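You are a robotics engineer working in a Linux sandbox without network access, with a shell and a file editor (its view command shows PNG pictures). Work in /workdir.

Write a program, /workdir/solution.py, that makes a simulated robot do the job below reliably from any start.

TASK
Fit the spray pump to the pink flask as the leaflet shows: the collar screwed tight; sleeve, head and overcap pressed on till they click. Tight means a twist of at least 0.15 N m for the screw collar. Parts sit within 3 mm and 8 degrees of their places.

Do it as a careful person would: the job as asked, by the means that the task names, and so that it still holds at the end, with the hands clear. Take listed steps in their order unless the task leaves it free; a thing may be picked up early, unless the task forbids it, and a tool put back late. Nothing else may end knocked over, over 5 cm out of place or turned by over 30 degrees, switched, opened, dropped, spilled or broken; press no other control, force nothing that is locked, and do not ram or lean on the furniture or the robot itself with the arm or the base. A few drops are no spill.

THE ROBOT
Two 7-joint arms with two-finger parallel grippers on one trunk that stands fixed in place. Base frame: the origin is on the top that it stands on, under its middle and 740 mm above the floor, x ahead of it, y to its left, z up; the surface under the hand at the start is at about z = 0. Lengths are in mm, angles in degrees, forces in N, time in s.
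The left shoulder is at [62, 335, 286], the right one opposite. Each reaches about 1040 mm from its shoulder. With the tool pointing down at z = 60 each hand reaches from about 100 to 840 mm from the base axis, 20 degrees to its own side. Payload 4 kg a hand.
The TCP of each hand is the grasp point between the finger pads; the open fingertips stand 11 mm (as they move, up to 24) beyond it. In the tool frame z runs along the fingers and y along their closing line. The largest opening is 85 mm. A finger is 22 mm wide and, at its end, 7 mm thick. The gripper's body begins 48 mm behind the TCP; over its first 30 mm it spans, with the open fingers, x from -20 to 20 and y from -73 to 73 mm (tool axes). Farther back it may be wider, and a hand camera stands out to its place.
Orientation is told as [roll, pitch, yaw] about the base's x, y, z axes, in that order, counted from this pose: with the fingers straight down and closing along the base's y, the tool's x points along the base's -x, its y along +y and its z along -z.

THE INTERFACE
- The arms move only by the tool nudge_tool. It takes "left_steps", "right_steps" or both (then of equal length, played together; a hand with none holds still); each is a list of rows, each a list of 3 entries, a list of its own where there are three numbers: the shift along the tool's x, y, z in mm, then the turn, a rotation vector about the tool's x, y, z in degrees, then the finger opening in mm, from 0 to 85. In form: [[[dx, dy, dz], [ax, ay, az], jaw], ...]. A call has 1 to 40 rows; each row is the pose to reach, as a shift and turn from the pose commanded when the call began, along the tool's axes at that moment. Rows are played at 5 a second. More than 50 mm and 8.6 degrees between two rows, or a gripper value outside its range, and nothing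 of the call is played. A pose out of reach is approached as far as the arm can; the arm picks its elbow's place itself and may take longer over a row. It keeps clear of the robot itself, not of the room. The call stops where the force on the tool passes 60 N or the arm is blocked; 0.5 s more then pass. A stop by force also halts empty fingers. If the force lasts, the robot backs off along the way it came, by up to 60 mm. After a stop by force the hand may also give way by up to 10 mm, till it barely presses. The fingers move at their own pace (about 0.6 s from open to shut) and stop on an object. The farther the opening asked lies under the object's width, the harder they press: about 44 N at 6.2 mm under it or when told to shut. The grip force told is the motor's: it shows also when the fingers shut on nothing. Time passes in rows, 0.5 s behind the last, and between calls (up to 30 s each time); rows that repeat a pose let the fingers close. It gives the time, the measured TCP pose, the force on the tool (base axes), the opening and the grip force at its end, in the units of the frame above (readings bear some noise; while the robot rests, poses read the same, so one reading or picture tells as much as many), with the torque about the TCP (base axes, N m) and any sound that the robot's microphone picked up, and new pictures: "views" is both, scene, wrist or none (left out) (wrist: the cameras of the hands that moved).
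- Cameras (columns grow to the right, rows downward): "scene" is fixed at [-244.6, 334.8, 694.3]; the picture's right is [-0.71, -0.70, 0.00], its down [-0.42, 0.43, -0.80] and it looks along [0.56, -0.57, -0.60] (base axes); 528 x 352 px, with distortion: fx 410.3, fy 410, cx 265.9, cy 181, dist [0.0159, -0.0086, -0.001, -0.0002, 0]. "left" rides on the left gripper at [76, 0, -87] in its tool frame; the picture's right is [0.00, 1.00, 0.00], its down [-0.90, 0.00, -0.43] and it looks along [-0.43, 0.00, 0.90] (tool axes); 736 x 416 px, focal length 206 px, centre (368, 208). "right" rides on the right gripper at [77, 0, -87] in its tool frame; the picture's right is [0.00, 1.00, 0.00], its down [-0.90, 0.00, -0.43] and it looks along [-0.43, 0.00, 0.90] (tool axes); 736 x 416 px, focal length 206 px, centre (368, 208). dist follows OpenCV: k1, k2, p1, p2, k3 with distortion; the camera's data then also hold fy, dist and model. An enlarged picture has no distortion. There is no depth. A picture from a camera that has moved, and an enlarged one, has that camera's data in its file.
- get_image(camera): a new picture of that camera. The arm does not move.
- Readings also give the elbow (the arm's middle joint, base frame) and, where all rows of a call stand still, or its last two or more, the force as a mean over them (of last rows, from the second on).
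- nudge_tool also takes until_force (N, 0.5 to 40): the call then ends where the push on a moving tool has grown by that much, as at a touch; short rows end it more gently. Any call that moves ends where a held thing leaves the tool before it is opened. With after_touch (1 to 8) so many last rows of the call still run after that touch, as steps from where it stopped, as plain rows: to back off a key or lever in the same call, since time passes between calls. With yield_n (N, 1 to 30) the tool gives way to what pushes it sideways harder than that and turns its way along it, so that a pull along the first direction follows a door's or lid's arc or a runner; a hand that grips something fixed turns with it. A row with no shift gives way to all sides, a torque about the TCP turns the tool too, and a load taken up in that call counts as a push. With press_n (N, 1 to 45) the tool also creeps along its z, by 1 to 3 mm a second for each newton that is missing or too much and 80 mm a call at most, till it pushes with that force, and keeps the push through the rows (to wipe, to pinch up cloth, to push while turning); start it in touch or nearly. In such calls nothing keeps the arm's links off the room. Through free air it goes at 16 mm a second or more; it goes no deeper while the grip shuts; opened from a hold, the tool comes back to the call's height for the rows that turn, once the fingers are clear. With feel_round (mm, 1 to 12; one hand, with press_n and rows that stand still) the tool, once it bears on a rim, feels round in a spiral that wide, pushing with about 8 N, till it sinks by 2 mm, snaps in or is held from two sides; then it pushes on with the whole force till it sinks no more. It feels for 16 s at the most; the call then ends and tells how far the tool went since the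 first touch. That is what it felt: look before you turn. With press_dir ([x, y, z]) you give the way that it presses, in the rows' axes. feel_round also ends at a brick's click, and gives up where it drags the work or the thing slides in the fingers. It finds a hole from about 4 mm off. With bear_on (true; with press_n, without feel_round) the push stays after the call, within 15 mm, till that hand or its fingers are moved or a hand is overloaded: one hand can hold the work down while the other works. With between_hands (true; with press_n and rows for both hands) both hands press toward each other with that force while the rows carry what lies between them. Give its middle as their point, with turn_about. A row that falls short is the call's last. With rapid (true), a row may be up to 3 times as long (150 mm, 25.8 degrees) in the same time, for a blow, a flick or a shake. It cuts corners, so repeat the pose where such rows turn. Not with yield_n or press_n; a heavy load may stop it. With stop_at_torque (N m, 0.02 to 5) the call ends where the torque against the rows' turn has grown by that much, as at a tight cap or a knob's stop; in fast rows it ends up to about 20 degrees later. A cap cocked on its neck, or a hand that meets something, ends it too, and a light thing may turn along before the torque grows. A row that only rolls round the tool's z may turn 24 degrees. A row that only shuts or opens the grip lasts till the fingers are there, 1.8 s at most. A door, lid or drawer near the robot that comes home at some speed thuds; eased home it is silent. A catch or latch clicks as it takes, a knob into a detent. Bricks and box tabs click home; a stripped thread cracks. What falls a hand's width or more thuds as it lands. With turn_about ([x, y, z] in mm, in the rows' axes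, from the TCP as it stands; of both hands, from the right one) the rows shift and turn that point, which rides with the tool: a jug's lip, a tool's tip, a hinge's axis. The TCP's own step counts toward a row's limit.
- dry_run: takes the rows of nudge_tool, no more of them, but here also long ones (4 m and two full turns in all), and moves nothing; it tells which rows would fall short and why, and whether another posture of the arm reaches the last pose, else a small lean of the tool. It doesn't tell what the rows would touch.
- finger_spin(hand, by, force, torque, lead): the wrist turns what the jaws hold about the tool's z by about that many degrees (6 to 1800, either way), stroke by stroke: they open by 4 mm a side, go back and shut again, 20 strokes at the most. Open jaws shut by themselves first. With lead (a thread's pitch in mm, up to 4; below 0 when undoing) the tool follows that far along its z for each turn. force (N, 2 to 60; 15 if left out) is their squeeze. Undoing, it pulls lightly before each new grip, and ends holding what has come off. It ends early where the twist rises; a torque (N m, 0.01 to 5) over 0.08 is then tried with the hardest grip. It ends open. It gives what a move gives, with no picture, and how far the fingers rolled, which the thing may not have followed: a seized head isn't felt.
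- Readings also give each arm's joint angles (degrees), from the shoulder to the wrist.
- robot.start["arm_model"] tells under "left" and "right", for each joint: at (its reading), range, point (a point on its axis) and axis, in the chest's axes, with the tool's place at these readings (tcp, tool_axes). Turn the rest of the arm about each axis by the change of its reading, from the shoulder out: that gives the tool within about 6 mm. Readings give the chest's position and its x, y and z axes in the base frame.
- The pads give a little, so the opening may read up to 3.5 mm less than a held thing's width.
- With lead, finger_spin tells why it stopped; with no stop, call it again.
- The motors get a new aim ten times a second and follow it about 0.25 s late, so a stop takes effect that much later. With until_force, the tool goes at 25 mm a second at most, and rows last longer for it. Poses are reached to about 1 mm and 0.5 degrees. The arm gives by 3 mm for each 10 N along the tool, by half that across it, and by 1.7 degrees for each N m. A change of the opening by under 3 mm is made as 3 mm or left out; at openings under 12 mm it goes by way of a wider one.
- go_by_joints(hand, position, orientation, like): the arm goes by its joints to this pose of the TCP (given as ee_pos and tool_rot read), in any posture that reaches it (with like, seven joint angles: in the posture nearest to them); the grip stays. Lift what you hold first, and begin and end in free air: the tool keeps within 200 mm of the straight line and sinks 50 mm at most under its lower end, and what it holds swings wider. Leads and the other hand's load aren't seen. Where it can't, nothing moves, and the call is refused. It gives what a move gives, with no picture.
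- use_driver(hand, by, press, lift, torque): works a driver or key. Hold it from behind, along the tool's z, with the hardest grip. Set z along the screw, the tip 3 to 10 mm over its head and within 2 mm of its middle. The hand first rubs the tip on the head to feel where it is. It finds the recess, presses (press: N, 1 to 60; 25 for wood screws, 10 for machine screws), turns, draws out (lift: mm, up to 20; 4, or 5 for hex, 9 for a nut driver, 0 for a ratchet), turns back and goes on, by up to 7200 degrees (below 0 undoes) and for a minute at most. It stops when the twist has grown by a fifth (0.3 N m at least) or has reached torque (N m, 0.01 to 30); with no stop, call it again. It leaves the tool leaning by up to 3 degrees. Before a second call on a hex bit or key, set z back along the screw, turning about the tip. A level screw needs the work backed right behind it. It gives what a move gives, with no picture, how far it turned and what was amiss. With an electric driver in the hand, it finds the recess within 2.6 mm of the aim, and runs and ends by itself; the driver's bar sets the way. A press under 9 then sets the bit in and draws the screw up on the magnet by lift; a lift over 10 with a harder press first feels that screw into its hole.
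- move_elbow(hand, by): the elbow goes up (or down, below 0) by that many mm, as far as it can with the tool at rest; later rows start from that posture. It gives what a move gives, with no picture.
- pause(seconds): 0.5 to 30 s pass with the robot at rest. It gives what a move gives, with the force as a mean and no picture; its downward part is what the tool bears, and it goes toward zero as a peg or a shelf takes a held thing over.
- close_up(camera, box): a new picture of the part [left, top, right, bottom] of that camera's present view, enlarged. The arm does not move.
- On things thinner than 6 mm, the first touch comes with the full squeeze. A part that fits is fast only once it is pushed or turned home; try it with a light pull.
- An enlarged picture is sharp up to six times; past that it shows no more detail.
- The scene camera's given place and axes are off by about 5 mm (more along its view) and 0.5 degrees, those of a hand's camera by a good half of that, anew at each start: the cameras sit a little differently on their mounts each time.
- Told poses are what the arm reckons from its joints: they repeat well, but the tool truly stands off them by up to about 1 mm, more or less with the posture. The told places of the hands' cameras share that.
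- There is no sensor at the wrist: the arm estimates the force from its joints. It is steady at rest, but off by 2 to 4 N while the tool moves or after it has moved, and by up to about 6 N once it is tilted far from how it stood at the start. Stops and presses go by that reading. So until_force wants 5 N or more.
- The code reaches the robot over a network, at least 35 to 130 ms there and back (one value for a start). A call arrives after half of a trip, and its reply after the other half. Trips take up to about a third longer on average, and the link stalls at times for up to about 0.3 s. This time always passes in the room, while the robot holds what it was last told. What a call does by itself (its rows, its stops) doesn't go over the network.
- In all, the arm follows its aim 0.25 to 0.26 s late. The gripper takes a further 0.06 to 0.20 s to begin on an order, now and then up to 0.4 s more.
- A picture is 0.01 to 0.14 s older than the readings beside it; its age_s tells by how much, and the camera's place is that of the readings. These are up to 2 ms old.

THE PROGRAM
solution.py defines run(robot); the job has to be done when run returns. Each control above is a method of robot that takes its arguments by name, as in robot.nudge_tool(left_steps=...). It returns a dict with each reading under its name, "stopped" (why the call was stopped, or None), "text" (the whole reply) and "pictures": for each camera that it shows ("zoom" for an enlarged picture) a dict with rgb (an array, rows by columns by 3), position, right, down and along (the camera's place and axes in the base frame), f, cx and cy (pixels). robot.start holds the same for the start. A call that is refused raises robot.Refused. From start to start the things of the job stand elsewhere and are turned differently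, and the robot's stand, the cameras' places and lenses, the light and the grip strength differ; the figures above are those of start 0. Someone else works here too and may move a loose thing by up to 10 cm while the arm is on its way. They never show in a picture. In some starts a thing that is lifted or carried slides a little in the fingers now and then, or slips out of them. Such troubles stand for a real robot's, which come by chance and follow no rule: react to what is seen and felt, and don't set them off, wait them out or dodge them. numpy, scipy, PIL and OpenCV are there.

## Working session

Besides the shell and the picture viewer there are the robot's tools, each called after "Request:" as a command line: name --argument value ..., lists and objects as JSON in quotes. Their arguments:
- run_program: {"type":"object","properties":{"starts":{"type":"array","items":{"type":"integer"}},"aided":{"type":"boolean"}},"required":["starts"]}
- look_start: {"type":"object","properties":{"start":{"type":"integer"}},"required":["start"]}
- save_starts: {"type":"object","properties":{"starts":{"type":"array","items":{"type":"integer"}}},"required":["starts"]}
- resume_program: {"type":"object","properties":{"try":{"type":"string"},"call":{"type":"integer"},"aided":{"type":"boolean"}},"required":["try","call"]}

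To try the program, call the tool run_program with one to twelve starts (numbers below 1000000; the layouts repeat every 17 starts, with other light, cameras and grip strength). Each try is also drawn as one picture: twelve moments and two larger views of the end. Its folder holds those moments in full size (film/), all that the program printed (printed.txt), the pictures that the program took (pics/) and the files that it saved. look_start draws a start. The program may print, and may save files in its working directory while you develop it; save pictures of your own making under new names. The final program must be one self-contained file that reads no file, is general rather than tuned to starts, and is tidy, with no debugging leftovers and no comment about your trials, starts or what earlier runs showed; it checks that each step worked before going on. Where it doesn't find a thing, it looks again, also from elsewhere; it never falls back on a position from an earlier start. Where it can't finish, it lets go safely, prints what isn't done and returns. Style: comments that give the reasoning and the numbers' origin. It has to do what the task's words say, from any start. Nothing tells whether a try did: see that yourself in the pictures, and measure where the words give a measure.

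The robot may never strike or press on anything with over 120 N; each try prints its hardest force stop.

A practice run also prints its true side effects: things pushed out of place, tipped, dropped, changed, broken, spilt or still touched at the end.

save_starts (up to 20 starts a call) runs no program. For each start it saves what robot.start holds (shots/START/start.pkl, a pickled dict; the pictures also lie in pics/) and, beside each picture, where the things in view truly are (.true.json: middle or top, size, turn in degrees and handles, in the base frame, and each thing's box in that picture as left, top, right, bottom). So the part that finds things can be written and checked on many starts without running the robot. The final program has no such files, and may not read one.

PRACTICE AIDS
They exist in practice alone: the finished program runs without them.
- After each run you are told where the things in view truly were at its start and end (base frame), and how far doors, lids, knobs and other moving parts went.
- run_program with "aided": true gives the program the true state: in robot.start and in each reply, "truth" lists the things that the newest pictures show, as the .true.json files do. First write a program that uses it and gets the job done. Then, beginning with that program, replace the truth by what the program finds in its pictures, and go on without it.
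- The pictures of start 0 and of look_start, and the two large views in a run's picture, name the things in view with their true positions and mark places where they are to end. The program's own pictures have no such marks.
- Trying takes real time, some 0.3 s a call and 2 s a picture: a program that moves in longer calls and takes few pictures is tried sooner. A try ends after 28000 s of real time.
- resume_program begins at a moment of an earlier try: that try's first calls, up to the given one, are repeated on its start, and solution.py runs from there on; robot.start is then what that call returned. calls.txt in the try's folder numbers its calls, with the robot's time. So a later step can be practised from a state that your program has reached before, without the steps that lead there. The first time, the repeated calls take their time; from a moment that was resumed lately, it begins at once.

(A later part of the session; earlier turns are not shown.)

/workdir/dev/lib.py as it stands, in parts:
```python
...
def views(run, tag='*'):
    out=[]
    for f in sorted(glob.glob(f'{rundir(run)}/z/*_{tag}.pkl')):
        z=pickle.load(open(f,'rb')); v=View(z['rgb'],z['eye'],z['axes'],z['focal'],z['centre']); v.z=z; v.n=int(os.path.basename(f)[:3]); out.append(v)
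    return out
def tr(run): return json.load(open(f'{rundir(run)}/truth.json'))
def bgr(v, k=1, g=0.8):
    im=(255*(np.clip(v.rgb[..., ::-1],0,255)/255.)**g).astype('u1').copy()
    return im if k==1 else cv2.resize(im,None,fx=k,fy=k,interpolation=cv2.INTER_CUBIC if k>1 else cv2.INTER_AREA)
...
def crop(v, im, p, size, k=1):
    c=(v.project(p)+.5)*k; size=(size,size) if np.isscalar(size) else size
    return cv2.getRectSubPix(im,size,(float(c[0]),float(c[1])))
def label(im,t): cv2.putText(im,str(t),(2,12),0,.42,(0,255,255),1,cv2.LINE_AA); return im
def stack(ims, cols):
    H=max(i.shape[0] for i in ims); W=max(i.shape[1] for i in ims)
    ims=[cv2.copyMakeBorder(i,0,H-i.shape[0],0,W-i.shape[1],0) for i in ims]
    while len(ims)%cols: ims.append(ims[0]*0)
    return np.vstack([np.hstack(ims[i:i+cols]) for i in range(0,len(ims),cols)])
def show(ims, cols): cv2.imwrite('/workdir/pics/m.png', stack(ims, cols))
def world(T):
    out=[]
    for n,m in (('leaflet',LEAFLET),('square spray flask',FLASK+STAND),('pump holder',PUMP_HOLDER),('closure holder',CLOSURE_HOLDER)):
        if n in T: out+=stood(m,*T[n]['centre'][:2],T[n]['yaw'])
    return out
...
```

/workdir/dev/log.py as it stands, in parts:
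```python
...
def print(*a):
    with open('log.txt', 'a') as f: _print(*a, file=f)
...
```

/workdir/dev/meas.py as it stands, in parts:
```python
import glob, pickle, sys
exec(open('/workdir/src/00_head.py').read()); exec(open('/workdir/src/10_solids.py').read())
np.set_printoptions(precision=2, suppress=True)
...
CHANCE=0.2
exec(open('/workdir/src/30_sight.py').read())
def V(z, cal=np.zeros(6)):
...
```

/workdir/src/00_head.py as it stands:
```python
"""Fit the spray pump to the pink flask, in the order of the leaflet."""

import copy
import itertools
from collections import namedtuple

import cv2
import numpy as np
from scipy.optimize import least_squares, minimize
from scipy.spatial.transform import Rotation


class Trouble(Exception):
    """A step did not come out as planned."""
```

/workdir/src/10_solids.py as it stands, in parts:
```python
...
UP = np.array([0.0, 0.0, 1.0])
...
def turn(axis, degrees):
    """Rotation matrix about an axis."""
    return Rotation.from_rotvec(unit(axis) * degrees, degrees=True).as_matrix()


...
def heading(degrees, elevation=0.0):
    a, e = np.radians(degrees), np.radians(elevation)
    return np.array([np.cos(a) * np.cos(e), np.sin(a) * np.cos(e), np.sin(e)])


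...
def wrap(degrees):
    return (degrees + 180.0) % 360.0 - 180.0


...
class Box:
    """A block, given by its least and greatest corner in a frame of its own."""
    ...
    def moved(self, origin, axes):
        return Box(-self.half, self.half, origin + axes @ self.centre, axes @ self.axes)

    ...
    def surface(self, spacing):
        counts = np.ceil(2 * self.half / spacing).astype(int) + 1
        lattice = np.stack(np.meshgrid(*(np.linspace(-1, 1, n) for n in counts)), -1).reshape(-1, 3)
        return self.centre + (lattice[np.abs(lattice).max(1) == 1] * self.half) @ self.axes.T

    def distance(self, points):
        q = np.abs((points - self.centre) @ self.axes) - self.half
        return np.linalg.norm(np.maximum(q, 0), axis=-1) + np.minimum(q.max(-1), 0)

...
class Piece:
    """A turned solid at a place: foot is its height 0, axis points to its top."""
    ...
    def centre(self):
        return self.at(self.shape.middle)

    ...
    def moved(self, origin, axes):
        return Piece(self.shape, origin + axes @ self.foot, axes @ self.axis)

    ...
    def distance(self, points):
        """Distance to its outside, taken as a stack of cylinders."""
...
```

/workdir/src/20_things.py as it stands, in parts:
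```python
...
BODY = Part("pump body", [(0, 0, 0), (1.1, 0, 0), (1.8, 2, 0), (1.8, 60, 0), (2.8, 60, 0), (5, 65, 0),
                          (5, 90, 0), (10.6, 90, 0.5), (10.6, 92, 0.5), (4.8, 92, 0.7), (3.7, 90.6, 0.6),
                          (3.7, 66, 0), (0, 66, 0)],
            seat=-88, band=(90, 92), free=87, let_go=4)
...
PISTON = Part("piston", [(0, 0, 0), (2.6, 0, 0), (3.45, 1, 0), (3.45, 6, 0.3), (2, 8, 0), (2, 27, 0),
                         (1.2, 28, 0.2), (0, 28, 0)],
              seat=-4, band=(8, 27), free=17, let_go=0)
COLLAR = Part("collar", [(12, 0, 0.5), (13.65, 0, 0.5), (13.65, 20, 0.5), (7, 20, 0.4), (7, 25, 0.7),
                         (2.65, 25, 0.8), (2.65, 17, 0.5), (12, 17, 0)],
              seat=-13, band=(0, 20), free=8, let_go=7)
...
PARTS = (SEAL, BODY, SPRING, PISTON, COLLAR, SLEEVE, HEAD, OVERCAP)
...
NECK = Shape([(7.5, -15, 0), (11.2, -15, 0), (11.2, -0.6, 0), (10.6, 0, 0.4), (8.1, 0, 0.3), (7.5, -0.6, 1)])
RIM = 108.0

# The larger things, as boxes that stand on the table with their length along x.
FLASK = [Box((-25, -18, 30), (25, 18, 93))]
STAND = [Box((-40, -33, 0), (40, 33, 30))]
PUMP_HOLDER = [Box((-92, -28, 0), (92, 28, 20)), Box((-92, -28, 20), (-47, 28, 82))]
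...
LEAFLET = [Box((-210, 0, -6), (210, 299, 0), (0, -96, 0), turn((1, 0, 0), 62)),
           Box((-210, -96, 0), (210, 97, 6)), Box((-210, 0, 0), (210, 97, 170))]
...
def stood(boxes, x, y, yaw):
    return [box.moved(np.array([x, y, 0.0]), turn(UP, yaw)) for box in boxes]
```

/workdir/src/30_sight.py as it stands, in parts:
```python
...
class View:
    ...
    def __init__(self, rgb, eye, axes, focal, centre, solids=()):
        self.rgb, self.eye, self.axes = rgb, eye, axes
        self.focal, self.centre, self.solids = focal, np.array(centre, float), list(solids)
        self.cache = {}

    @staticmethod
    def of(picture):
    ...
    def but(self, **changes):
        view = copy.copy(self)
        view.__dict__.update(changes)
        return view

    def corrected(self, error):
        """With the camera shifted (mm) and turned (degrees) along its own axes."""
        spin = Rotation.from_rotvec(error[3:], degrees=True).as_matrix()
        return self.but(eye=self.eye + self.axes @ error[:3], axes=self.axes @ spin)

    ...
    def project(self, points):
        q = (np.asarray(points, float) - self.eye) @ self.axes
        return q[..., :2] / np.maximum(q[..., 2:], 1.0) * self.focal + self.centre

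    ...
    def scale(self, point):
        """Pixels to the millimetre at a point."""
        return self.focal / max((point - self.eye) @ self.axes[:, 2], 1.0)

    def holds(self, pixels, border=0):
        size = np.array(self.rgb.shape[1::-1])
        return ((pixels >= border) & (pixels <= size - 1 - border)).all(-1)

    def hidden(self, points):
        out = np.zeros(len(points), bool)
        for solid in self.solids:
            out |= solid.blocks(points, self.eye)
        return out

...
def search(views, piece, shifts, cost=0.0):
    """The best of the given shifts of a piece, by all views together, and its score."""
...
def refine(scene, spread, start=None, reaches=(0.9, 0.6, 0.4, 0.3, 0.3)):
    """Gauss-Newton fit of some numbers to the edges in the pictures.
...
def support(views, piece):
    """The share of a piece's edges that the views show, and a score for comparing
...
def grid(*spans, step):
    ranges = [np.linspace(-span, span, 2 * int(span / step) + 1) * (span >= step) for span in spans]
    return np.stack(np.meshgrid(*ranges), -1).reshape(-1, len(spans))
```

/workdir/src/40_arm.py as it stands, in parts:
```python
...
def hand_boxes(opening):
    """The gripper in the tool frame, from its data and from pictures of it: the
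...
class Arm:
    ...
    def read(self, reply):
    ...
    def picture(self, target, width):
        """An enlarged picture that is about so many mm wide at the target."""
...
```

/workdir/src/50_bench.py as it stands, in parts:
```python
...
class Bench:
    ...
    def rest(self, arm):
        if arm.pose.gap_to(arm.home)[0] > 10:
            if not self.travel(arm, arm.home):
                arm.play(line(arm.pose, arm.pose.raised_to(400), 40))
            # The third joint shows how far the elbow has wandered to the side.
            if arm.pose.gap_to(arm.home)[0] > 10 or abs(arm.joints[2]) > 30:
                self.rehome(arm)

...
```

Request:
run_program --starts '[20,30,31,32,33]' --aided true

```text
start 20: the program ran to its end; ended at 182 s after 131 calls; force stops 0; side effects: none; picture: runs/016_start20/film.png
truly, at the start (base frame, mm): neck seal middle [276.0, 174.0, 5.0], turned -76.0 degrees; pump body middle [360.0, 375.0, 54.0], turned -107.0 degrees; pump piston middle [319.0, 242.0, 30.0], turned -107.0 degrees; screw collar middle [247.0, -146.0, 13.0], turned 54.0 degrees; collar sleeve middle [424.0, -194.0, 11.0], turned -171.0 degrees; spray head middle [430.0, -14.0, 7.0], turned 78.0 degrees; spray overcap middle [276.0, -14.0, 21.0], turned 139.0 degrees; pump holder middle [339.0, 309.0, 41.0], turned -107.0 degrees; square spray flask middle [350.0, 50.0, 58.0], turned -90.0 degrees; closure holder middle [340.0, -170.0, 9.0], turned -90.0 degrees; leaflet middle [580.0, 71.0, 133.0], turned -98.0 degrees
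truly, at the end (base frame, mm): neck seal middle [276.0, 174.0, 5.0], turned -76.0 degrees; pump body middle [360.0, 375.0, 54.0], turned -107.0 degrees; screw collar middle [247.0, -146.0, 13.0], turned 54.0 degrees; collar sleeve middle [424.0, -194.0, 11.0], turned -171.0 degrees; spray head middle [430.0, -14.0, 7.0], turned 78.0 degrees; spray overcap middle [276.0, -14.0, 21.0], turned 139.0 degrees; closure holder middle [340.0, -170.0, 9.0], turned -90.0 degrees; square spray flask middle [350.0, 50.0, 58.0], turned -90.0 degrees; leaflet middle [580.0, 71.0, 133.0], turned -98.0 degrees; pump holder middle [339.0, 309.0, 41.0], turned -107.0 degrees

start 30: the program ran to its end; ended at 178 s after 130 calls; force stops 0; side effects: none; picture: runs/016_start30/film.png
truly, at the start (base frame, mm): neck seal middle [375.0, 268.0, 5.0], turned 45.0 degrees; pump body middle [233.0, 327.0, 54.0], turned -91.0 degrees; pump spring middle [192.0, 95.0, 9.0], turned 156.0 degrees; pump piston middle [230.0, 189.0, 30.0], turned -91.0 degrees; screw collar middle [193.0, -175.0, 13.0], turned 24.0 degrees; collar sleeve middle [353.0, 61.0, 11.0], turned -102.0 degrees; spray head middle [362.0, 133.0, 7.0], turned -85.0 degrees; spray overcap middle [315.0, -336.0, 21.0], turned 155.0 degrees; leaflet middle [514.0, -77.0, 133.0], turned -96.0 degrees; square spray flask middle [300.0, 50.0, 58.0], turned -90.0 degrees; closure holder middle [290.0, -170.0, 9.0], turned -90.0 degrees; pump holder middle [232.0, 259.0, 41.0], turned -91.0 degrees
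truly, at the end (base frame, mm): neck seal middle [375.0, 268.0, 5.0], turned 45.0 degrees; pump body middle [233.0, 327.0, 54.0], turned -91.0 degrees; screw collar middle [193.0, -175.0, 13.0], turned 24.0 degrees; collar sleeve middle [353.0, 61.0, 11.0], turned -102.0 degrees; spray head middle [362.0, 133.0, 7.0], turned -85.0 degrees; spray overcap middle [315.0, -336.0, 21.0], turned 155.0 degrees; closure holder middle [290.0, -170.0, 9.0], turned -90.0 degrees; leaflet middle [514.0, -77.0, 133.0], turned -96.0 degrees; square spray flask middle [300.0, 50.0, 58.0], turned -90.0 degrees; pump holder middle [232.0, 259.0, 41.0], turned -91.0 degrees

start 31: the program ran to its end; ended at 173 s after 131 calls; force stops 0; side effects: none; picture: runs/016_start31/film.png
truly, at the start (base frame, mm): neck seal middle [410.0, 323.0, 5.0], turned -106.0 degrees; pump body middle [308.0, 314.0, 54.0], turned -76.0 degrees; pump spring middle [325.0, 384.0, 9.0], turned -62.0 degrees; pump piston middle [341.0, 179.0, 30.0], turned -76.0 degrees; screw collar middle [288.0, 111.0, 13.0], turned 103.0 degrees; collar sleeve middle [278.0, -239.0, 11.0], turned 123.0 degrees; spray head middle [429.0, 13.0, 7.0], turned -92.0 degrees; spray overcap middle [340.0, -116.0, 19.0], turned 104.0 degrees; square spray flask middle [350.0, 50.0, 58.0], turned -90.0 degrees; leaflet middle [556.0, 148.0, 133.0], turned -88.0 degrees; closure holder middle [436.0, -188.0, 9.0], turned -71.0 degrees; pump holder middle [324.0, 247.0, 41.0], turned -76.0 degrees
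truly, at the end (base frame, mm): neck seal middle [410.0, 323.0, 5.0], turned -106.0 degrees; pump body middle [308.0, 314.0, 54.0], turned -76.0 degrees; pump spring middle [325.0, 384.0, 9.0], turned -62.0 degrees; pump piston middle [341.0, 179.0, 30.0], turned -76.0 degrees; screw collar middle [288.0, 111.0, 13.0], turned 103.0 degrees; collar sleeve middle [278.0, -239.0, 11.0], turned 123.0 degrees; spray head middle [429.0, 13.0, 7.0], turned -92.0 degrees; spray overcap middle [340.0, -116.0, 19.0], turned 104.0 degrees; closure holder middle [436.0, -188.0, 9.0], turned -71.0 degrees; square spray flask middle [350.0, 50.0, 58.0], turned -90.0 degrees; leaflet middle [556.0, 148.0, 133.0], turned -88.0 degrees; pump holder middle [324.0, 247.0, 41.0], turned -76.0 degrees

start 32: the program ran to its end; ended at 175 s after 131 calls; force stops 0; side effects: none; picture: runs/016_start32/film.png
truly, at the start (base frame, mm): neck seal middle [432.0, 383.0, 5.0], turned 70.0 degrees; pump body middle [296.0, 365.0, 54.0], turned -70.0 degrees; pump spring middle [436.0, 237.0, 9.0], turned 131.0 degrees; pump piston middle [343.0, 235.0, 30.0], turned -70.0 degrees; screw collar middle [440.0, 154.0, 13.0], turned 18.0 degrees; collar sleeve middle [425.0, -33.0, 11.0], turned -165.0 degrees; spray head middle [354.0, -264.0, 7.0], turned 128.0 degrees; spray overcap middle [267.0, -255.0, 21.0], turned 144.0 degrees; leaflet middle [591.0, 79.0, 133.0], turned -93.0 degrees; pump holder middle [319.0, 300.0, 41.0], turned -70.0 degrees; closure holder middle [340.0, -120.0, 9.0], turned -90.0 degrees; square spray flask middle [350.0, 100.0, 58.0], turned -90.0 degrees
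truly, at the end (base frame, mm): neck seal middle [432.0, 383.0, 5.0], turned 70.0 degrees; pump body middle [296.0, 365.0, 54.0], turned -70.0 degrees; pump piston middle [343.0, 235.0, 30.0], turned -70.0 degrees; screw collar middle [440.0, 154.0, 13.0], turned 18.0 degrees; collar sleeve middle [425.0, -33.0, 11.0], turned -165.0 degrees; spray head middle [354.0, -264.0, 7.0], turned 128.0 degrees; spray overcap middle [267.0, -255.0, 21.0], turned 144.0 degrees; closure holder middle [340.0, -120.0, 9.0], turned -90.0 degrees; pump holder middle [319.0, 300.0, 41.0], turned -70.0 degrees; square spray flask middle [350.0, 100.0, 58.0], turned -90.0 degrees; leaflet middle [591.0, 79.0, 133.0], turned -93.0 degrees

start 33: the program ran to its end; ended at 183 s after 130 calls; force stops 0; side effects: none; picture: runs/016_start33/film.png
truly, at the start (base frame, mm): neck seal middle [215.0, 176.0, 5.0], turned -170.0 degrees; pump body middle [350.0, 322.0, 54.0], turned -104.0 degrees; pump spring middle [239.0, 371.0, 9.0], turned -75.0 degrees; pump piston middle [316.0, 188.0, 30.0], turned -104.0 degrees; screw collar middle [373.0, 19.0, 13.0], turned 64.0 degrees; collar sleeve middle [321.0, -115.0, 17.0], turned -20.0 degrees; spray head middle [202.0, -190.0, 7.0], turned -157.0 degrees; spray overcap middle [240.0, -32.0, 21.0], turned -135.0 degrees; square spray flask middle [300.0, 50.0, 58.0], turned -90.0 degrees; leaflet middle [577.0, 10.0, 133.0], turned -84.0 degrees; pump holder middle [333.0, 255.0, 41.0], turned -104.0 degrees; closure holder middle [330.0, -204.0, 9.0], turned -113.0 degrees
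truly, at the end (base frame, mm): neck seal middle [215.0, 176.0, 5.0], turned -170.0 degrees; pump body middle [350.0, 322.0, 54.0], turned -104.0 degrees; pump piston middle [316.0, 188.0, 30.0], turned -104.0 degrees; screw collar middle [373.0, 19.0, 13.0], turned 64.0 degrees; collar sleeve middle [321.0, -115.0, 17.0], turned -20.0 degrees; spray head middle [202.0, -190.0, 7.0], turned -157.0 degrees; spray overcap middle [240.0, -32.0, 21.0], turned -135.0 degrees; closure holder middle [330.0, -204.0, 9.0], turned -113.0 degrees; square spray flask middle [300.0, 50.0, 58.0], turned -90.0 degrees; pump holder middle [333.0, 255.0, 41.0], turned -104.0 degrees
```

```bash
cd /workdir/dev; cat >> lib.py <<'E'
RUNS=sorted((os.path.basename(d) for d in glob.glob('/workdir/runs/01[56]_start*')), key=lambda r:int(r.split('start')[1]))
NAMES=dict(zip(['neck seal','pump body','pump spring','pump piston','screw collar','collar sleeve','spray head','spray overcap'],PARTS))
E
python3 - <<'E'
from lib import *
ims=[]
for r in RUNS:
    T=tr(r)['first']; vs=views(r,'tile'); row=[]
    for n in NAMES:
        c=np.array(T[n]['centre']); c[2]=max(c[2],T[n]['foot_top_z'][1]-15)
        g=[v for v in vs if v.holds(v.project(c),20)]
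        v=min(g,key=lambda v:np.linalg.norm((v.eye-c)[:2])) if g else vs[0]
        row.append(label(crop(v,bgr(v,1,1),c,96),f"{r[9:]} {len(g)}"))
    ims+=row
show(ims,16)
E
```

```text
(no output)
```

View /workdir/pics/m.png

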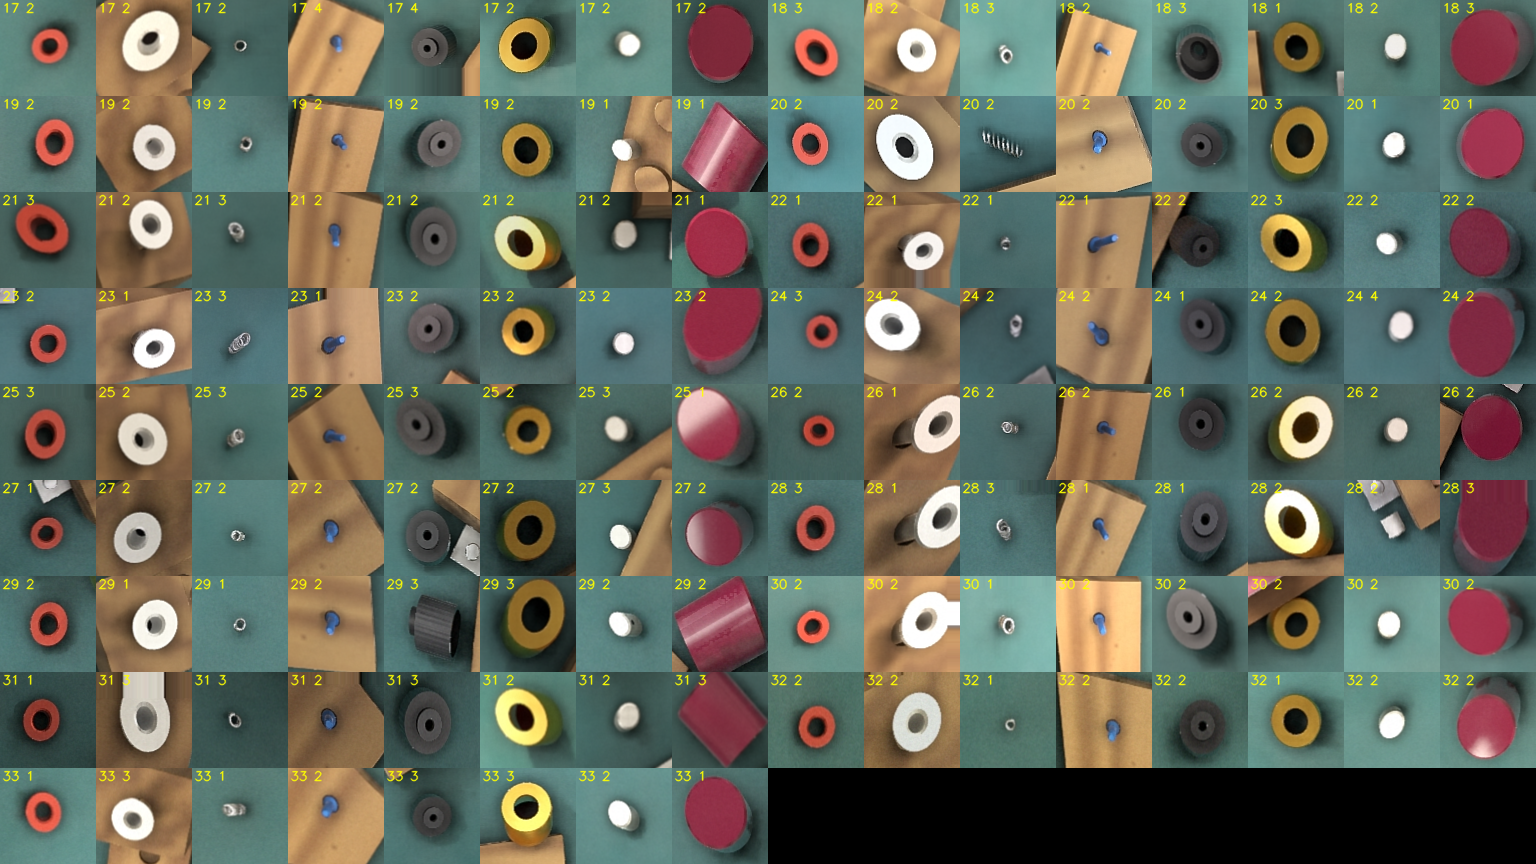

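```bash
cd /workdir/dev; cat > t3.py <<'E'
from lib import *
def logc(rgb): 
    l=np.log(cv2.GaussianBlur(rgb.astype('f4'),(0,0),0.8)+6); return np.dstack([l[...,0]-l[...,1],l[...,2]-l[...,1],l.max(2)])
S={}; tabs=[]
def samp(v,f,pts,name,solids=()):
    v=v.but(solids=list(solids)); uv=v.project(pts); k=v.holds(uv,2)&~v.hidden(pts)
    uv=np.rint(uv[k]).astype(int); S.setdefault(name,[]).append(f[uv[:,1],uv[:,0]])
for r in RUNS:
    T=tr(r)['first']; W=world(T)
    for v in views(r,'tile'):
        f=logc(v.rgb); m=(f[...,0]<-0.15)&(abs(f[...,1])<0.3); t=np.median(f[m],0); tabs.append(np.r_[t,v.z['side']=='left',int(r[9:])]); f=f-t
        S.setdefault('table',[]).append(f[m][::500])
        for n,p in NAMES.items():
            if T[n]['tilt']>5: continue
            c=np.array(T[n]['centre']); c[2]=T[n]['foot_top_z'][1]
            rr={'seal':8.5,'pump body':8,'spring':2,'piston':.5,'collar':10,'sleeve':12,'head':2.5,'overcap':11}[p.name]
            if p is COLLAR: c[2]-=5
            if p is PISTON: c[2]-=6
            pts=c+np.array([heading(a)*rr for a in range(0,360,30)])
            # centre by local search for non-table
            best=max(grid(4,4,0,step=1),key=lambda d:(lambda uv: (np.abs(f[uv[:,1],uv[:,0],0])+ (0 if p is not PISTON else 5*f[uv[:,1],uv[:,0],1])+(0 if p is not BODY else 3*f[uv[:,1],uv[:,0],1])).sum())(np.clip(np.rint(v.project(pts+d)).astype(int),0,[735,415])))
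            samp(v,f,pts+best,p.name,[s for s in W if s.distance(c[None])[0]>3])
        for n,z,ex in (('closure holder',12,(85,18)),('pump holder',20,(85,18))):
            pts=np.array(T[n]['centre'])*[1,1,0]+(grid(*ex,0,step=9)+[0,0,z+.5])@turn(UP,T[n]['yaw']).T; samp(v,f,pts,'wood',W)
        n='square spray flask'; pts=np.array(T[n]['centre'])*[1,1,0]+(grid(20,13,0,step=4)+[0,0,93.5])@turn(UP,T[n]['yaw']).T; samp(v,f,pts,'pink')
        pts=stood(LEAFLET,*T['leaflet']['centre'][:2],T['leaflet']['yaw'])[0].surface(30); samp(v,f,pts,'paper')
tabs=np.array(tabs); print('table', np.percentile(tabs[:,:3],[0,5,50,95,100],axis=0).T)
print('within camera', np.mean([tabs[(tabs[:,3]==s)&(tabs[:,4]==k)][:,:3].std(0) for s in (0,1) for k in range(17,34)],0))
for k,x in S.items():
    x=np.concatenate(x); print(f'{k:10}',len(x),*[np.percentile(x[:,i],[3,15,50,85,97]) for i in range(3)])
im=np.zeros((700,1000,3),'u1')
cols={'table':(128,128,0),'seal':(0,0,255),'pump body':(255,255,255),'spring':(0,255,0),'piston':(255,80,0),'collar':(90,90,90),'sleeve':(0,220,255),'head':(200,200,200),'overcap':(90,0,200),'wood':(30,90,150),'pink':(255,150,255),'paper':(255,255,0)}
for k in ['wood','paper','pink']+list(cols):
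    x=np.concatenate(S[k]); x=x[::max(1,len(x)//400)]
    for a,b,l in x: cv2.circle(im,(int(200+a*380),int(280-b*260)),1,cols[k],-1)
for a in np.arange(0,2.1,.5): cv2.putText(im,str(a),(int(200+a*380),690),0,.4,(255,255,255))
for b in np.arange(-1.5,1.1,.5): cv2.putText(im,str(b),(0,int(280-b*260)),0,.4,(255,255,255))
cv2.imwrite('/workdir/pics/m.png',im)
E
python3 t3.py
```

```text
table [[-0.42 -0.38 -0.35 -0.3  -0.27]
 [-0.1  -0.07 -0.03  0.03  0.04]
 [ 4.37  4.58  4.84  5.06  5.15]]
within camera [0.01 0.   0.07]
table      65070 [-0.06 -0.03 -0.    0.03  0.06] [-0.02 -0.01  0.    0.01  0.02] [-0.44 -0.14 -0.    0.1   0.22]
seal       473 [1.03 1.12 1.18 1.24 1.27] [-0.22 -0.2  -0.16 -0.14 -0.12] [0.08 0.41 0.52 0.63 0.67]
pump body  377 [0.3  0.33 0.37 0.39 0.41] [-0.04 -0.03 -0.01  0.06  0.08] [0.5  0.59 0.72 0.87 0.92]
spring     459 [0.19 0.3  0.34 0.36 0.38] [-0.05 -0.02  0.    0.02  0.04] [-0.58 -0.24  0.13  0.4   0.56]
piston     420 [-0.16 -0.12 -0.05  0.05  0.12] [0.35 0.38 0.41 0.45 0.46] [-0.2  -0.05  0.13  0.32  0.45]
collar     379 [0.35 0.36 0.37 0.39 0.4 ] [0.01 0.01 0.02 0.04 0.05] [-0.91 -0.75 -0.32 -0.1   0.01]
sleeve     416 [0.28 0.37 0.6  0.64 0.74] [-1.1  -0.88 -0.82 -0.39 -0.03] [-0.41  0.02  0.27  0.64  0.82]
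head       444 [0.32 0.34 0.36 0.38 0.4 ] [-0.06 -0.04 -0.02  0.03  0.06] [0.09 0.42 0.62 0.72 0.82]
overcap    335 [0.5  1.04 1.41 1.48 1.78] [0.04 0.21 0.4  0.45 0.63] [-0.03  0.04  0.15  0.32  0.64]
wood       7093 [0.56 0.57 0.6  0.63 0.66] [-0.4  -0.36 -0.33 -0.3  -0.27] [-0.12  0.14  0.32  0.47  0.58]
pink       1891 [0.49 0.75 0.84 0.95 1.05] [0.06 0.12 0.17 0.21 0.27] [-1.03 -0.14  0.38  0.58  0.69]
paper      3207 [0.01 0.34 0.37 0.44 1.11] [-0.07 -0.04 -0.03  0.01  0.18] [-0.48 -0.11  0.52  0.62  0.69]
```

View /workdir/pics/m.png

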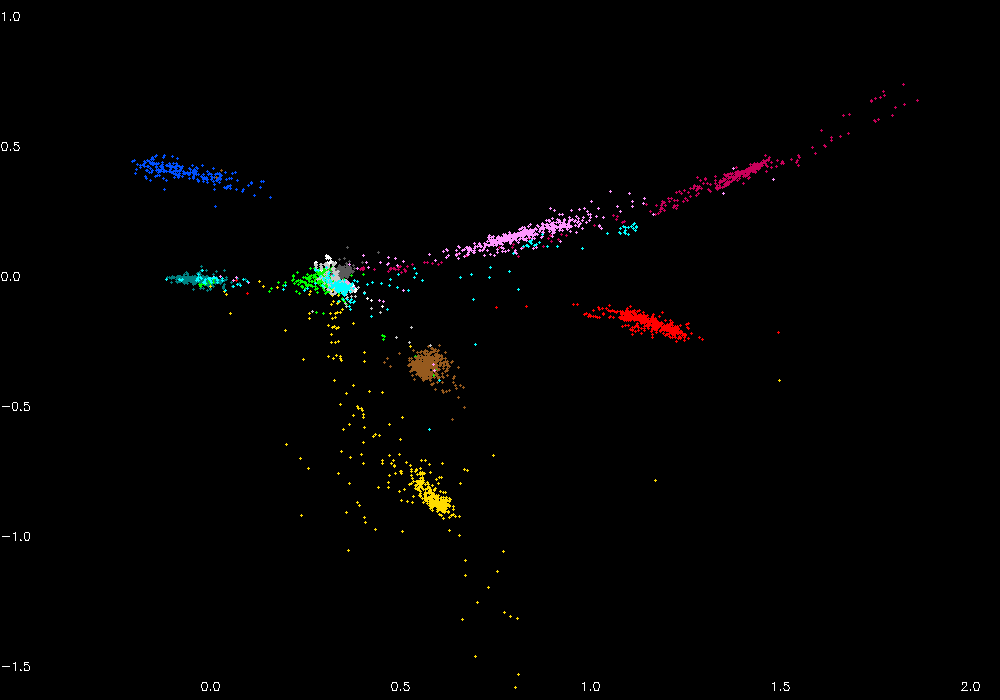

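```bash
cd /workdir; cat > src/35_finding.py <<'E'


# ---------------------------------------------------------------------------
# Telling things by colour and shape
# ---------------------------------------------------------------------------

# Ranges of log(red / green), log(blue / green) and log(brightness), each less
# that of the teal table. That takes out the light and the camera's colour cast.
COLOURS = {
    "table": ((-0.3, 0.16), (-0.12, 0.12), (-3, 3)),
    "wood": ((0.47, 0.8), (-0.5, -0.2), (-3, 3)),
    "pink": ((0.58, 1.2), (0.02, 0.4), (-3, 3)),
    "crimson": ((0.75, 3), (0.08, 2), (-3, 3)),
    "red": ((0.85, 2), (-0.4, -0.04), (-3, 3)),
    "gold": ((-0.2, 1.1), (-3, -0.52), (-3, 3)),
    "blue": ((-0.5, 0.3), (0.2, 1), (-3, 3)),
    "white": ((0.2, 0.5), (-0.15, 0.13), (0.1, 3)),
    "black": ((0.2, 0.5), (-0.1, 0.13), (-3, 0.1)),
    "grey": ((0.16, 0.5), (-0.12, 0.13), (-3, 3)),
}


def tints(rgb):
    logs = np.log(cv2.GaussianBlur(rgb.astype(np.float32), (0, 0), 0.8) + 6)
    return np.dstack([logs[..., 0] - logs[..., 1], logs[..., 2] - logs[..., 1], logs.max(2)])


def table_tint(rgb):
    """The table's tint in a picture, or None if it shows too little of it."""
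    tint = tints(rgb)
    teal = (tint[..., 0] < -0.18) & (np.abs(tint[..., 1]) < 0.2)
    return np.median(tint[teal], axis=0) if teal.mean() > 0.1 else None


def coloured(view, colour):
    if "tints" not in view.cache:
        view.cache["tints"] = tints(view.rgb) - view.table
    low, high = np.array(COLOURS[colour]).T
    return ((view.cache["tints"] > low) & (view.cache["tints"] < high)).all(2)


def disc(view, point, millimetres):
    size = 2 * max(int(round(millimetres * view.scale(point) / 2)), 1) + 1
    return cv2.getStructuringElement(cv2.MORPH_ELLIPSE, (size, size))


def sampled(view, image, points):
    """An image's values where the points fall, and which of them fall on it."""
    pixels = view.project(points)
    inside = view.holds(pixels) & ((points - view.eye) @ view.axes[:, 2] > 1)
    values = np.zeros(len(points))
    values[inside] = map_coordinates(image.astype(np.float32, copy=False), pixels[inside].T[::-1], order=1)
    return values, inside


def evidence(view, colour):
    """Per pixel: 1 for the colour, -1 for bare table, and a little against for the rest."""
    if colour not in view.cache:
        if colour == "print":
            # Walls and floor are as white as the leaflet, but have no pink drawings.
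            paper, ink = coloured(view, "white"), coloured(view, "pink")
            drawn = ink & (cv2.blur(paper.astype(np.float32), (25, 25)) > 0.3)
            near = cv2.distanceTransform((~drawn).astype(np.uint8), cv2.DIST_L2, 3) < 22
            mask = near & ~coloured(view, "table") & ~coloured(view, "wood")
        else:
            mask = coloured(view, colour)
        marks = np.where(mask, 1, np.where(coloured(view, "table"), -1, -0.2))
        view.cache[colour] = cv2.GaussianBlur(marks.astype(np.float32), (0, 0), 1.5)
    return view.cache[colour]


def agreement(views, colour, points):
    """For each point, the mean evidence for a colour in the views that have it in the picture."""
    values, seen = np.sum([sampled(view, evidence(view, colour), points) for view in views], axis=0)
    return values / (seen + 0.3)


def place_fixture(fixture, views, area, taken=()):
    """Where a fixture stands within an area of points (x, y), as (x, y, yaw), and how
    well that agrees with the views. It can't stand inside solids that are taken."""
    def scores(places, spacing):
        c, s = np.cos(np.radians(places[:, 2:])), np.sin(np.radians(places[:, 2:]))
        total = []
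        for box, colour in fixture.faces:
            x, y, z = box.surface(spacing).T
            points = np.stack([places[:, :1] + c * x - s * y, places[:, 1:2] + s * x + c * y, 0 * c + z], -1)
            flat = points.reshape(-1, 3)
            value = agreement(views, colour, flat)
            for solid in taken:
                value[solid.distance(flat) < 0] = -1
            total.append(value.reshape(len(places), -1).mean(1))
        return np.mean(total, axis=0)

    box, colour = fixture.faces[0]
    middles = agreement(views, colour, np.column_stack([area, np.full(len(area), box.centre[2])]))
    seeds = area[np.argsort(-middles)[:max(int((middles > 0.3).sum()), 1)]]
    places = np.array([(*seed, yaw) for seed in seeds for yaw in range(0, 360, 10)], float)
    size = box.half.max()
    rough, fits = scores(places, size / 2), []
    for _ in range(4):
        start = places[np.argmax(rough)]
        fit = minimize(lambda place: -scores(place[None], size / 6)[0], start, method="Nelder-Mead",
                       options=dict(initial_simplex=start + np.vstack([np.zeros(3), np.diag([6, 6, 4])]),
                                    xatol=0.2, fatol=1e-3))
        fits.append((-fit.fun, tuple(fit.x)))
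        # The next start is a different answer, such as the same place turned end for end.
        rough[(np.linalg.norm(places[:, :2] - start[:2], axis=1) < size / 2)
              & (np.abs(wrap(places[:, 2] - start[2])) < 45)] = -9
    score, place = max(fits)
    return place, score


def calibrate(views, rim):
    """A camera's error on its mount and the rim's place, from its pictures of the neck."""
    seen = []
    for view in views:
        neck, _ = search([view], Piece(NECK, rim), grid(12, 12, 0, step=0.3))
        if support([view], neck)[0] > 0.33:
            seen.append((view, view.project(neck.foot)))
    if len(seen) < 4:
        raise Trouble("the flask's neck does not show")
    # The mount is good to about 3 mm and 0.3 degrees.
    spread = np.array([3, 3, 3, 0.3, 0.3, 0.3, 15, 15])

    def misses(x):
        return np.concatenate([x / spread] + [
            (view.corrected(x[:6]).project(rim + [*x[6:], 0]) - pixel) / view.scale(rim) / 0.3
            for view, pixel in seen])

    x = least_squares(misses, np.zeros(8), loss="soft_l1").x
    x = refine(lambda x: [(view.corrected(x[:6]), Piece(NECK, rim + [*x[6:], 0])) for view, _ in seen], spread, x)
    return x[:6], rim + [*x[6:], 0]
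E
python3 - <<'E'
def sub(f,a,b):
    s=open(f).read(); assert s.count(a)==1,(f,a,s.count(a)); open(f,'w').write(s.replace(a,b))
sub('src/00_head.py','from scipy.optimize','from scipy.ndimage import map_coordinates\nfrom scipy.optimize')
sub('src/30_sight.py','''        self.cache = {}

''','''        self.table, self.cache = None, {}

''')
s=open('src/20_things.py').read(); i=s.index('# The larger things')
s=s[:i]+'''

class Fixture:
    """A larger thing, as boxes that stand on the table with their length along x.

    faces: the boxes that it is known by, with their colours
    rest:  further boxes that the hands have to keep off
    """

    def __init__(self, name, faces, rest=()):
        self.name, self.faces = name, faces
        self.boxes = [box for box, _ in faces] + list(rest)

    def stood(self, x, y, yaw):
        return [box.moved(np.array([x, y, 0.0]), turn(UP, yaw)) for box in self.boxes]


# The flask in its stand, which is bolted down by a tab at each end.
FLASK = Fixture("flask", [(Box((-25, -18, 30), (25, 18, 93)), "pink"), (Box((-40, -33, 0), (40, 33, 30)), "wood")],
                [Box((-62, -11, 0), (62, 11, 6))])
PUMP_HOLDER = Fixture("pump holder", [(Box((-92, -28, 0), (92, 28, 20)), "wood"),
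                                      (Box((-92, -28, 20), (-47, 28, 82)), "wood")])
CLOSURE_HOLDER = Fixture("closure holder", [(Box((-100, -28, 0), (100, 28, 12)), "wood")],
                         [Box((-86, -17, 12), (86, 17, 17))])
# An A3 board that leans back, toward +y, with its foot and its prop.
LEAFLET = Fixture("leaflet", [(Box((-210, 0, -2), (210, 299, 0), (0, -96, 0), turn((1, 0, 0), 62)), "print")],
                  [Box((-210, -96, 0), (210, 97, 6)), Box((-210, 0, 0), (210, 97, 170))])
TABLE = Box((-2000, -2000, -100), (2000, 2000, 0))
# The robot's post, its plate, and the feet of the arms.
TRUNK = [Box((-35, -35, 0), (35, 35, 1200)), Box((-70, -70, 0), (70, 70, 25)),
         Box((10, 280, 0), (110, 380, 200)), Box((10, -380, 0), (110, -280, 200))]
'''
open('src/20_things.py','w').write(s.replace('RIM = 108.0\n\n\n\n','RIM = 108.0\n\n\n'))
sub('dev/lib.py',"""    for n,m in (('leaflet',LEAFLET),('square spray flask',FLASK+STAND),('pump holder',PUMP_HOLDER),('closure holder',CLOSURE_HOLDER)):
        if n in T: out+=stood(m,*T[n]['centre'][:2],T[n]['yaw'])""","""    for n,m in FIX.items():
        if n in T: out+=m.stood(*T[n]['centre'][:2],T[n]['yaw'])""")
sub('dev/lib.py',"def world(T):","FIX={'leaflet':LEAFLET,'square spray flask':FLASK,'pump holder':PUMP_HOLDER,'closure holder':CLOSURE_HOLDER}\ndef world(T):")
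sub('dev/lib.py',"v.z=z; ","v.z=z; t=table_tint(v.rgb); v.table=t if t is not None else np.array([-.35,-.03,4.84]); ")
E
cd dev; cat > t4.py <<'E'
from lib import *
C={}
for r in RUNS:
    T=tr(r)['first']; rim=np.array(T['square spray flask']['centre'][:2]+[RIM]); out=[]; t0=time.time()
    for side in ('left','right'):
        vs=[v for v in views(r,'neck') if v.z['side']==side]
        for v in vs: v.solids=[b.moved(v.z['p'],v.z['R']) for b in hand_boxes(v.z['w'])]
        e,q=calibrate(vs,rim+[3,-4,0]); C[r,side]=e,q
        res=[]; su=[]
        for v in vs:
            v=v.corrected(e); x=refine(lambda x:[(v,Piece(NECK,q+[*x,0]))],[2,2]); res.append(np.hypot(*x)); su.append(support([v],Piece(NECK,q+[*x,0]))[0])
        out.append(f'{e} {(q-rim)[:2]} res {max(res):.2f} su {min(su):.2f}')
    print(r[9:],*out,f'{time.time()-t0:.0f}s')
pickle.dump(C,open('cal.pkl','wb'))
E
python3 t4.py
```

```text
17 [-0.6   2.02  6.25  0.13  0.03  0.01] [-0.53 -0.52] res 0.19 su 0.58 [-0.03  0.03 -0.03  0.01 -0.    0.02] [ 2.98 -3.92] res 0.22 su 0.07 1s
18 [ 0.1  -0.01 -0.2  -0.03 -0.03 -0.01] [ 2.97 -3.89] res 0.36 su 0.23 [ 0.01  0.15  0.11  0.06 -0.02 -0.01] [ 2.93 -4.01] res 0.34 su 0.04 1s
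19 [ 0.03 -0.02  0.1   0.02 -0.01 -0.08] [ 2.97 -3.94] res 0.28 su 0.11 [-0.67 -0.13 -0.51 -0.06  0.19 -0.04] [ 2.91 -3.99] res 0.42 su 0.12 1s
20 [-0.03  0.19  0.27  0.07  0.01 -0.01] [ 2.98 -4.06] res 0.19 su 0.15 [ 0.08 -0.14 -0.08 -0.06 -0.02 -0.01] [ 3.03 -4.01] res 0.19 su 0.07 1s
21 [-0.07  2.13  1.07  0.22  0.16 -0.2 ] [ 0.4 -0.5] res 0.24 su 0.62 [-0.18  0.18 -0.04  0.06  0.05 -0.  ] [ 2.99 -3.93] res 0.45 su 0.13 1s
22 [-0.19 -2.59  5.26  0.33  0.26 -0.16] [ 0.56 -0.89] res 0.15 su 0.61 [ 0.   -0.23 -0.02 -0.06  0.02 -0.04] [ 3.04 -3.99] res 0.32 su 0.10 1s
23 [ 1.14 -1.88 -1.69  0.04 -0.26  0.01] [0.54 1.7 ] res 0.07 su 0.59 [-0.06  0.65 -0.36 -0.51 -0.14  0.1 ] [-0.58 -0.15] res 0.19 su 0.59 1s
24 [-4.44  1.94  4.39 -0.17 -0.07  0.01] [-0.85  0.28] res 0.26 su 0.62 [-1.97 -1.65  5.79 -0.05  0.47  0.18] [-0.36 -0.16] res 0.28 su 0.54 1s
25 [ 1.17 -4.39  0.91 -0.27 -0.23  0.39] [0.42 1.06] res 0.20 su 0.59 [ 1.2   0.17  2.97 -0.04 -0.03  0.18] [-0.24 -0.09] res 0.23 su 0.59 1s
26 [-0.03 -0.16 -0.6  -0.06  0.03 -0.05] [ 2.98 -3.95] res 0.63 su 0.13 [-2.41  0.3   2.36 -0.2  -0.04  0.15] [0.07 0.58] res 0.18 su 0.58 1s
27 [ 1.62 -2.82  2.38 -0.03 -0.01 -0.06] [-0.34  0.39] res 0.13 su 0.55 [-0.24 -0.07 -0.55 -0.02  0.07 -0.09] [ 2.91 -4.02] res 0.49 su 0.20 1s
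28 [ 0.74 -2.94  2.67 -0.09  0.07  0.05] [ 0.78 -0.48] res 0.16 su 0.58 [ 0.11  0.11  0.15  0.05 -0.04 -0.02] [ 2.97 -3.98] res 0.27 su 0.02 1s
29 [ 0.17 -4.18  4.42 -0.57 -0.21 -0.07] [-0.18  1.29] res 0.20 su 0.23 [ 0.97 -0.91 -1.26 -0.12 -0.19 -0.19] [-0.08 -0.14] res 0.29 su 0.54 1s
30 [ 1.15 -0.17  0.75  0.16  0.24 -0.33] [-0.14 -0.68] res 0.18 su 0.59 [ 0.59  0.34 -0.78  0.07  0.29 -0.24] [-0.26 -0.74] res 0.12 su 0.61 1s
31 [-0.02  0.08 -0.02  0.02  0.01  0.02] [ 3.   -3.92] res 0.49 su 0.08 [-0.33  2.47  1.6   0.11 -0.34 -0.04] [ 0.67 -0.38] res 0.14 su 0.55 1s
32 [ 0.08  0.12 -0.12  0.03 -0.02 -0.01] [ 2.97 -3.96] res 0.18 su 0.09 [-0.03  0.26  0.14  0.09  0.01 -0.03] [ 2.97 -3.98] res 0.22 su 0.16 1s
33 [ 2.24 -0.71  0.8  -0.52  0.21 -0.16] [0.49 0.53] res 0.49 su 0.59 [-0.01 -0.1  -0.14 -0.02  0.01  0.02] [ 2.97 -3.94] res 0.34 su 0.11 1s
```

```bash
cd /workdir; cat > dev/sub.py <<'E'
def sub(f,a,b):
    f='/workdir/'+f; s=open(f).read(); assert s.count(a)==1,(f,a,s.count(a)); open(f,'w').write(s.replace(a,b))
def cut(f,a,b,new):
    """replace from the start of a up to (not including) b; b None = end"""
    f='/workdir/'+f; s=open(f).read(); i=s.index(a); j=len(s) if b is None else s.index(b,i); open(f,'w').write(s[:i]+new+s[j:])
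E
cd dev; python3 - <<'E'
from sub import *
cut('src/35_finding.py','    # The mount is good to about',None,'''    # The mount is good to about 3 mm and 0.3 degrees, and each centre to 0.3 mm.
    spread = np.array([3, 3, 3, 0.3, 0.3, 0.3, 15, 15])

    def misses(x):
        return np.array([(view.corrected(x[:6]).project(rim + [*x[6:], 0]) - pixel) / view.scale(rim)
                         for view, pixel in seen])

    while len(seen) >= 4:
        x = least_squares(lambda x: np.append(misses(x) / 0.3, x / spread), np.zeros(8), method="lm").x
        worst = np.linalg.norm(misses(x), axis=1)
        if worst.max() < 1:
            x = refine(lambda x: [(view.corrected(x[:6]), Piece(NECK, rim + [*x[6:], 0])) for view, _ in seen],
                       spread, x)
            return x[:6], rim + [*x[6:], 0]
        del seen[np.argmax(worst)]
    raise Trouble("the flask's neck does not show")
''')
sub('src/35_finding.py','''    if len(seen) < 4:
        raise Trouble("the flask's neck does not show")
''','')
E
python3 t4.py | awk '{print}' | sed 's/  */ /g' | cut -c1-170
```

```text
17 [-0.6 2.01 6.24 0.12 0.03 0.01] [-0.53 -0.52] res 0.19 su 0.58 [-0.03 0.03 -0.03 0.01 -0. 0.02] [ 2.98 -3.92] res 0.22 su 0.07 1s
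18 [ 0.1 -0.01 -0.2 -0.03 -0.03 -0.01] [ 2.97 -3.89] res 0.36 su 0.23 [ 0.01 0.15 0.11 0.06 -0.02 -0.01] [ 2.93 -4.01] res 0.34 su 0.04 1s
19 [ 0.03 -0.02 0.1 0.02 -0.01 -0.08] [ 2.97 -3.94] res 0.28 su 0.11 [-0.67 -0.13 -0.51 -0.06 0.19 -0.04] [ 2.91 -3.99] res 0.42 su 0.12 1s
20 [-0.03 0.19 0.27 0.07 0.01 -0.01] [ 2.98 -4.06] res 0.19 su 0.15 [ 0.08 -0.14 -0.08 -0.06 -0.02 -0.01] [ 3.03 -4.01] res 0.19 su 0.07 1s
21 [-0.07 2.13 1.07 0.22 0.16 -0.2 ] [ 0.4 -0.5] res 0.24 su 0.62 [-0.18 0.18 -0.04 0.06 0.05 -0. ] [ 2.99 -3.93] res 0.45 su 0.13 1s
22 [-0.19 -2.6 5.26 0.33 0.26 -0.16] [ 0.56 -0.89] res 0.15 su 0.61 [ 0. -0.23 -0.02 -0.06 0.02 -0.04] [ 3.04 -3.99] res 0.32 su 0.10 1s
23 [ 1.13 -1.88 -1.69 0.04 -0.26 0.01] [0.53 1.7 ] res 0.07 su 0.59 [-0.06 0.66 -0.35 -0.51 -0.14 0.1 ] [-0.59 -0.15] res 0.18 su 0.59 1s
24 [-4.43 1.94 4.39 -0.17 -0.07 0.01] [-0.85 0.27] res 0.25 su 0.62 [-1.93 -1.64 5.77 -0.05 0.46 0.18] [-0.37 -0.16] res 0.26 su 0.54 1s
25 [ 1.17 -4.38 0.92 -0.27 -0.23 0.38] [0.41 1.06] res 0.20 su 0.59 [ 1.19 0.17 2.96 -0.04 -0.03 0.18] [-0.24 -0.09] res 0.23 su 0.59 1s
26 [-0.03 -0.16 -0.6 -0.06 0.03 -0.05] [ 2.98 -3.95] res 0.63 su 0.13 [-2.41 0.3 2.36 -0.2 -0.04 0.15] [0.07 0.58] res 0.18 su 0.58 1s
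27 [ 1.62 -2.82 2.38 -0.03 -0.01 -0.06] [-0.34 0.39] res 0.13 su 0.55 [-0.24 -0.07 -0.55 -0.02 0.07 -0.09] [ 2.91 -4.02] res 0.49 su 0.20 1s
28 [ 0.74 -2.94 2.67 -0.09 0.07 0.05] [ 0.78 -0.48] res 0.16 su 0.58 [ 0.11 0.11 0.15 0.05 -0.04 -0.02] [ 2.97 -3.98] res 0.27 su 0.02 1s
29 [ 0.17 -4.2 4.37 -0.58 -0.21 -0.07] [-0.17 1.3 ] res 0.20 su 0.22 [ 0.98 -0.91 -1.26 -0.12 -0.19 -0.19] [-0.08 -0.14] res 0.29 su 0.54 1s
30 [ 1.16 -0.17 0.75 0.16 0.24 -0.33] [-0.14 -0.68] res 0.18 su 0.59 [ 0.58 0.33 -0.78 0.06 0.29 -0.24] [-0.26 -0.74] res 0.12 su 0.61 1s
31 [-0.02 0.08 -0.02 0.02 0.01 0.02] [ 3. -3.92] res 0.49 su 0.08 [-0.34 2.47 1.6 0.11 -0.34 -0.04] [ 0.67 -0.38] res 0.14 su 0.55 1s
32 [ 0.08 0.12 -0.12 0.03 -0.02 -0.01] [ 2.97 -3.96] res 0.18 su 0.09 [-0.03 0.26 0.14 0.09 0.01 -0.03] [ 2.97 -3.98] res 0.22 su 0.16 1s
33 [ 2.18 -0.83 0.72 -0.54 0.23 -0.16] [0.54 0.53] res 0.41 su 0.59 [-0.01 -0.1 -0.14 -0.02 0.01 0.02] [ 2.97 -3.94] res 0.34 su 0.11 1s
```

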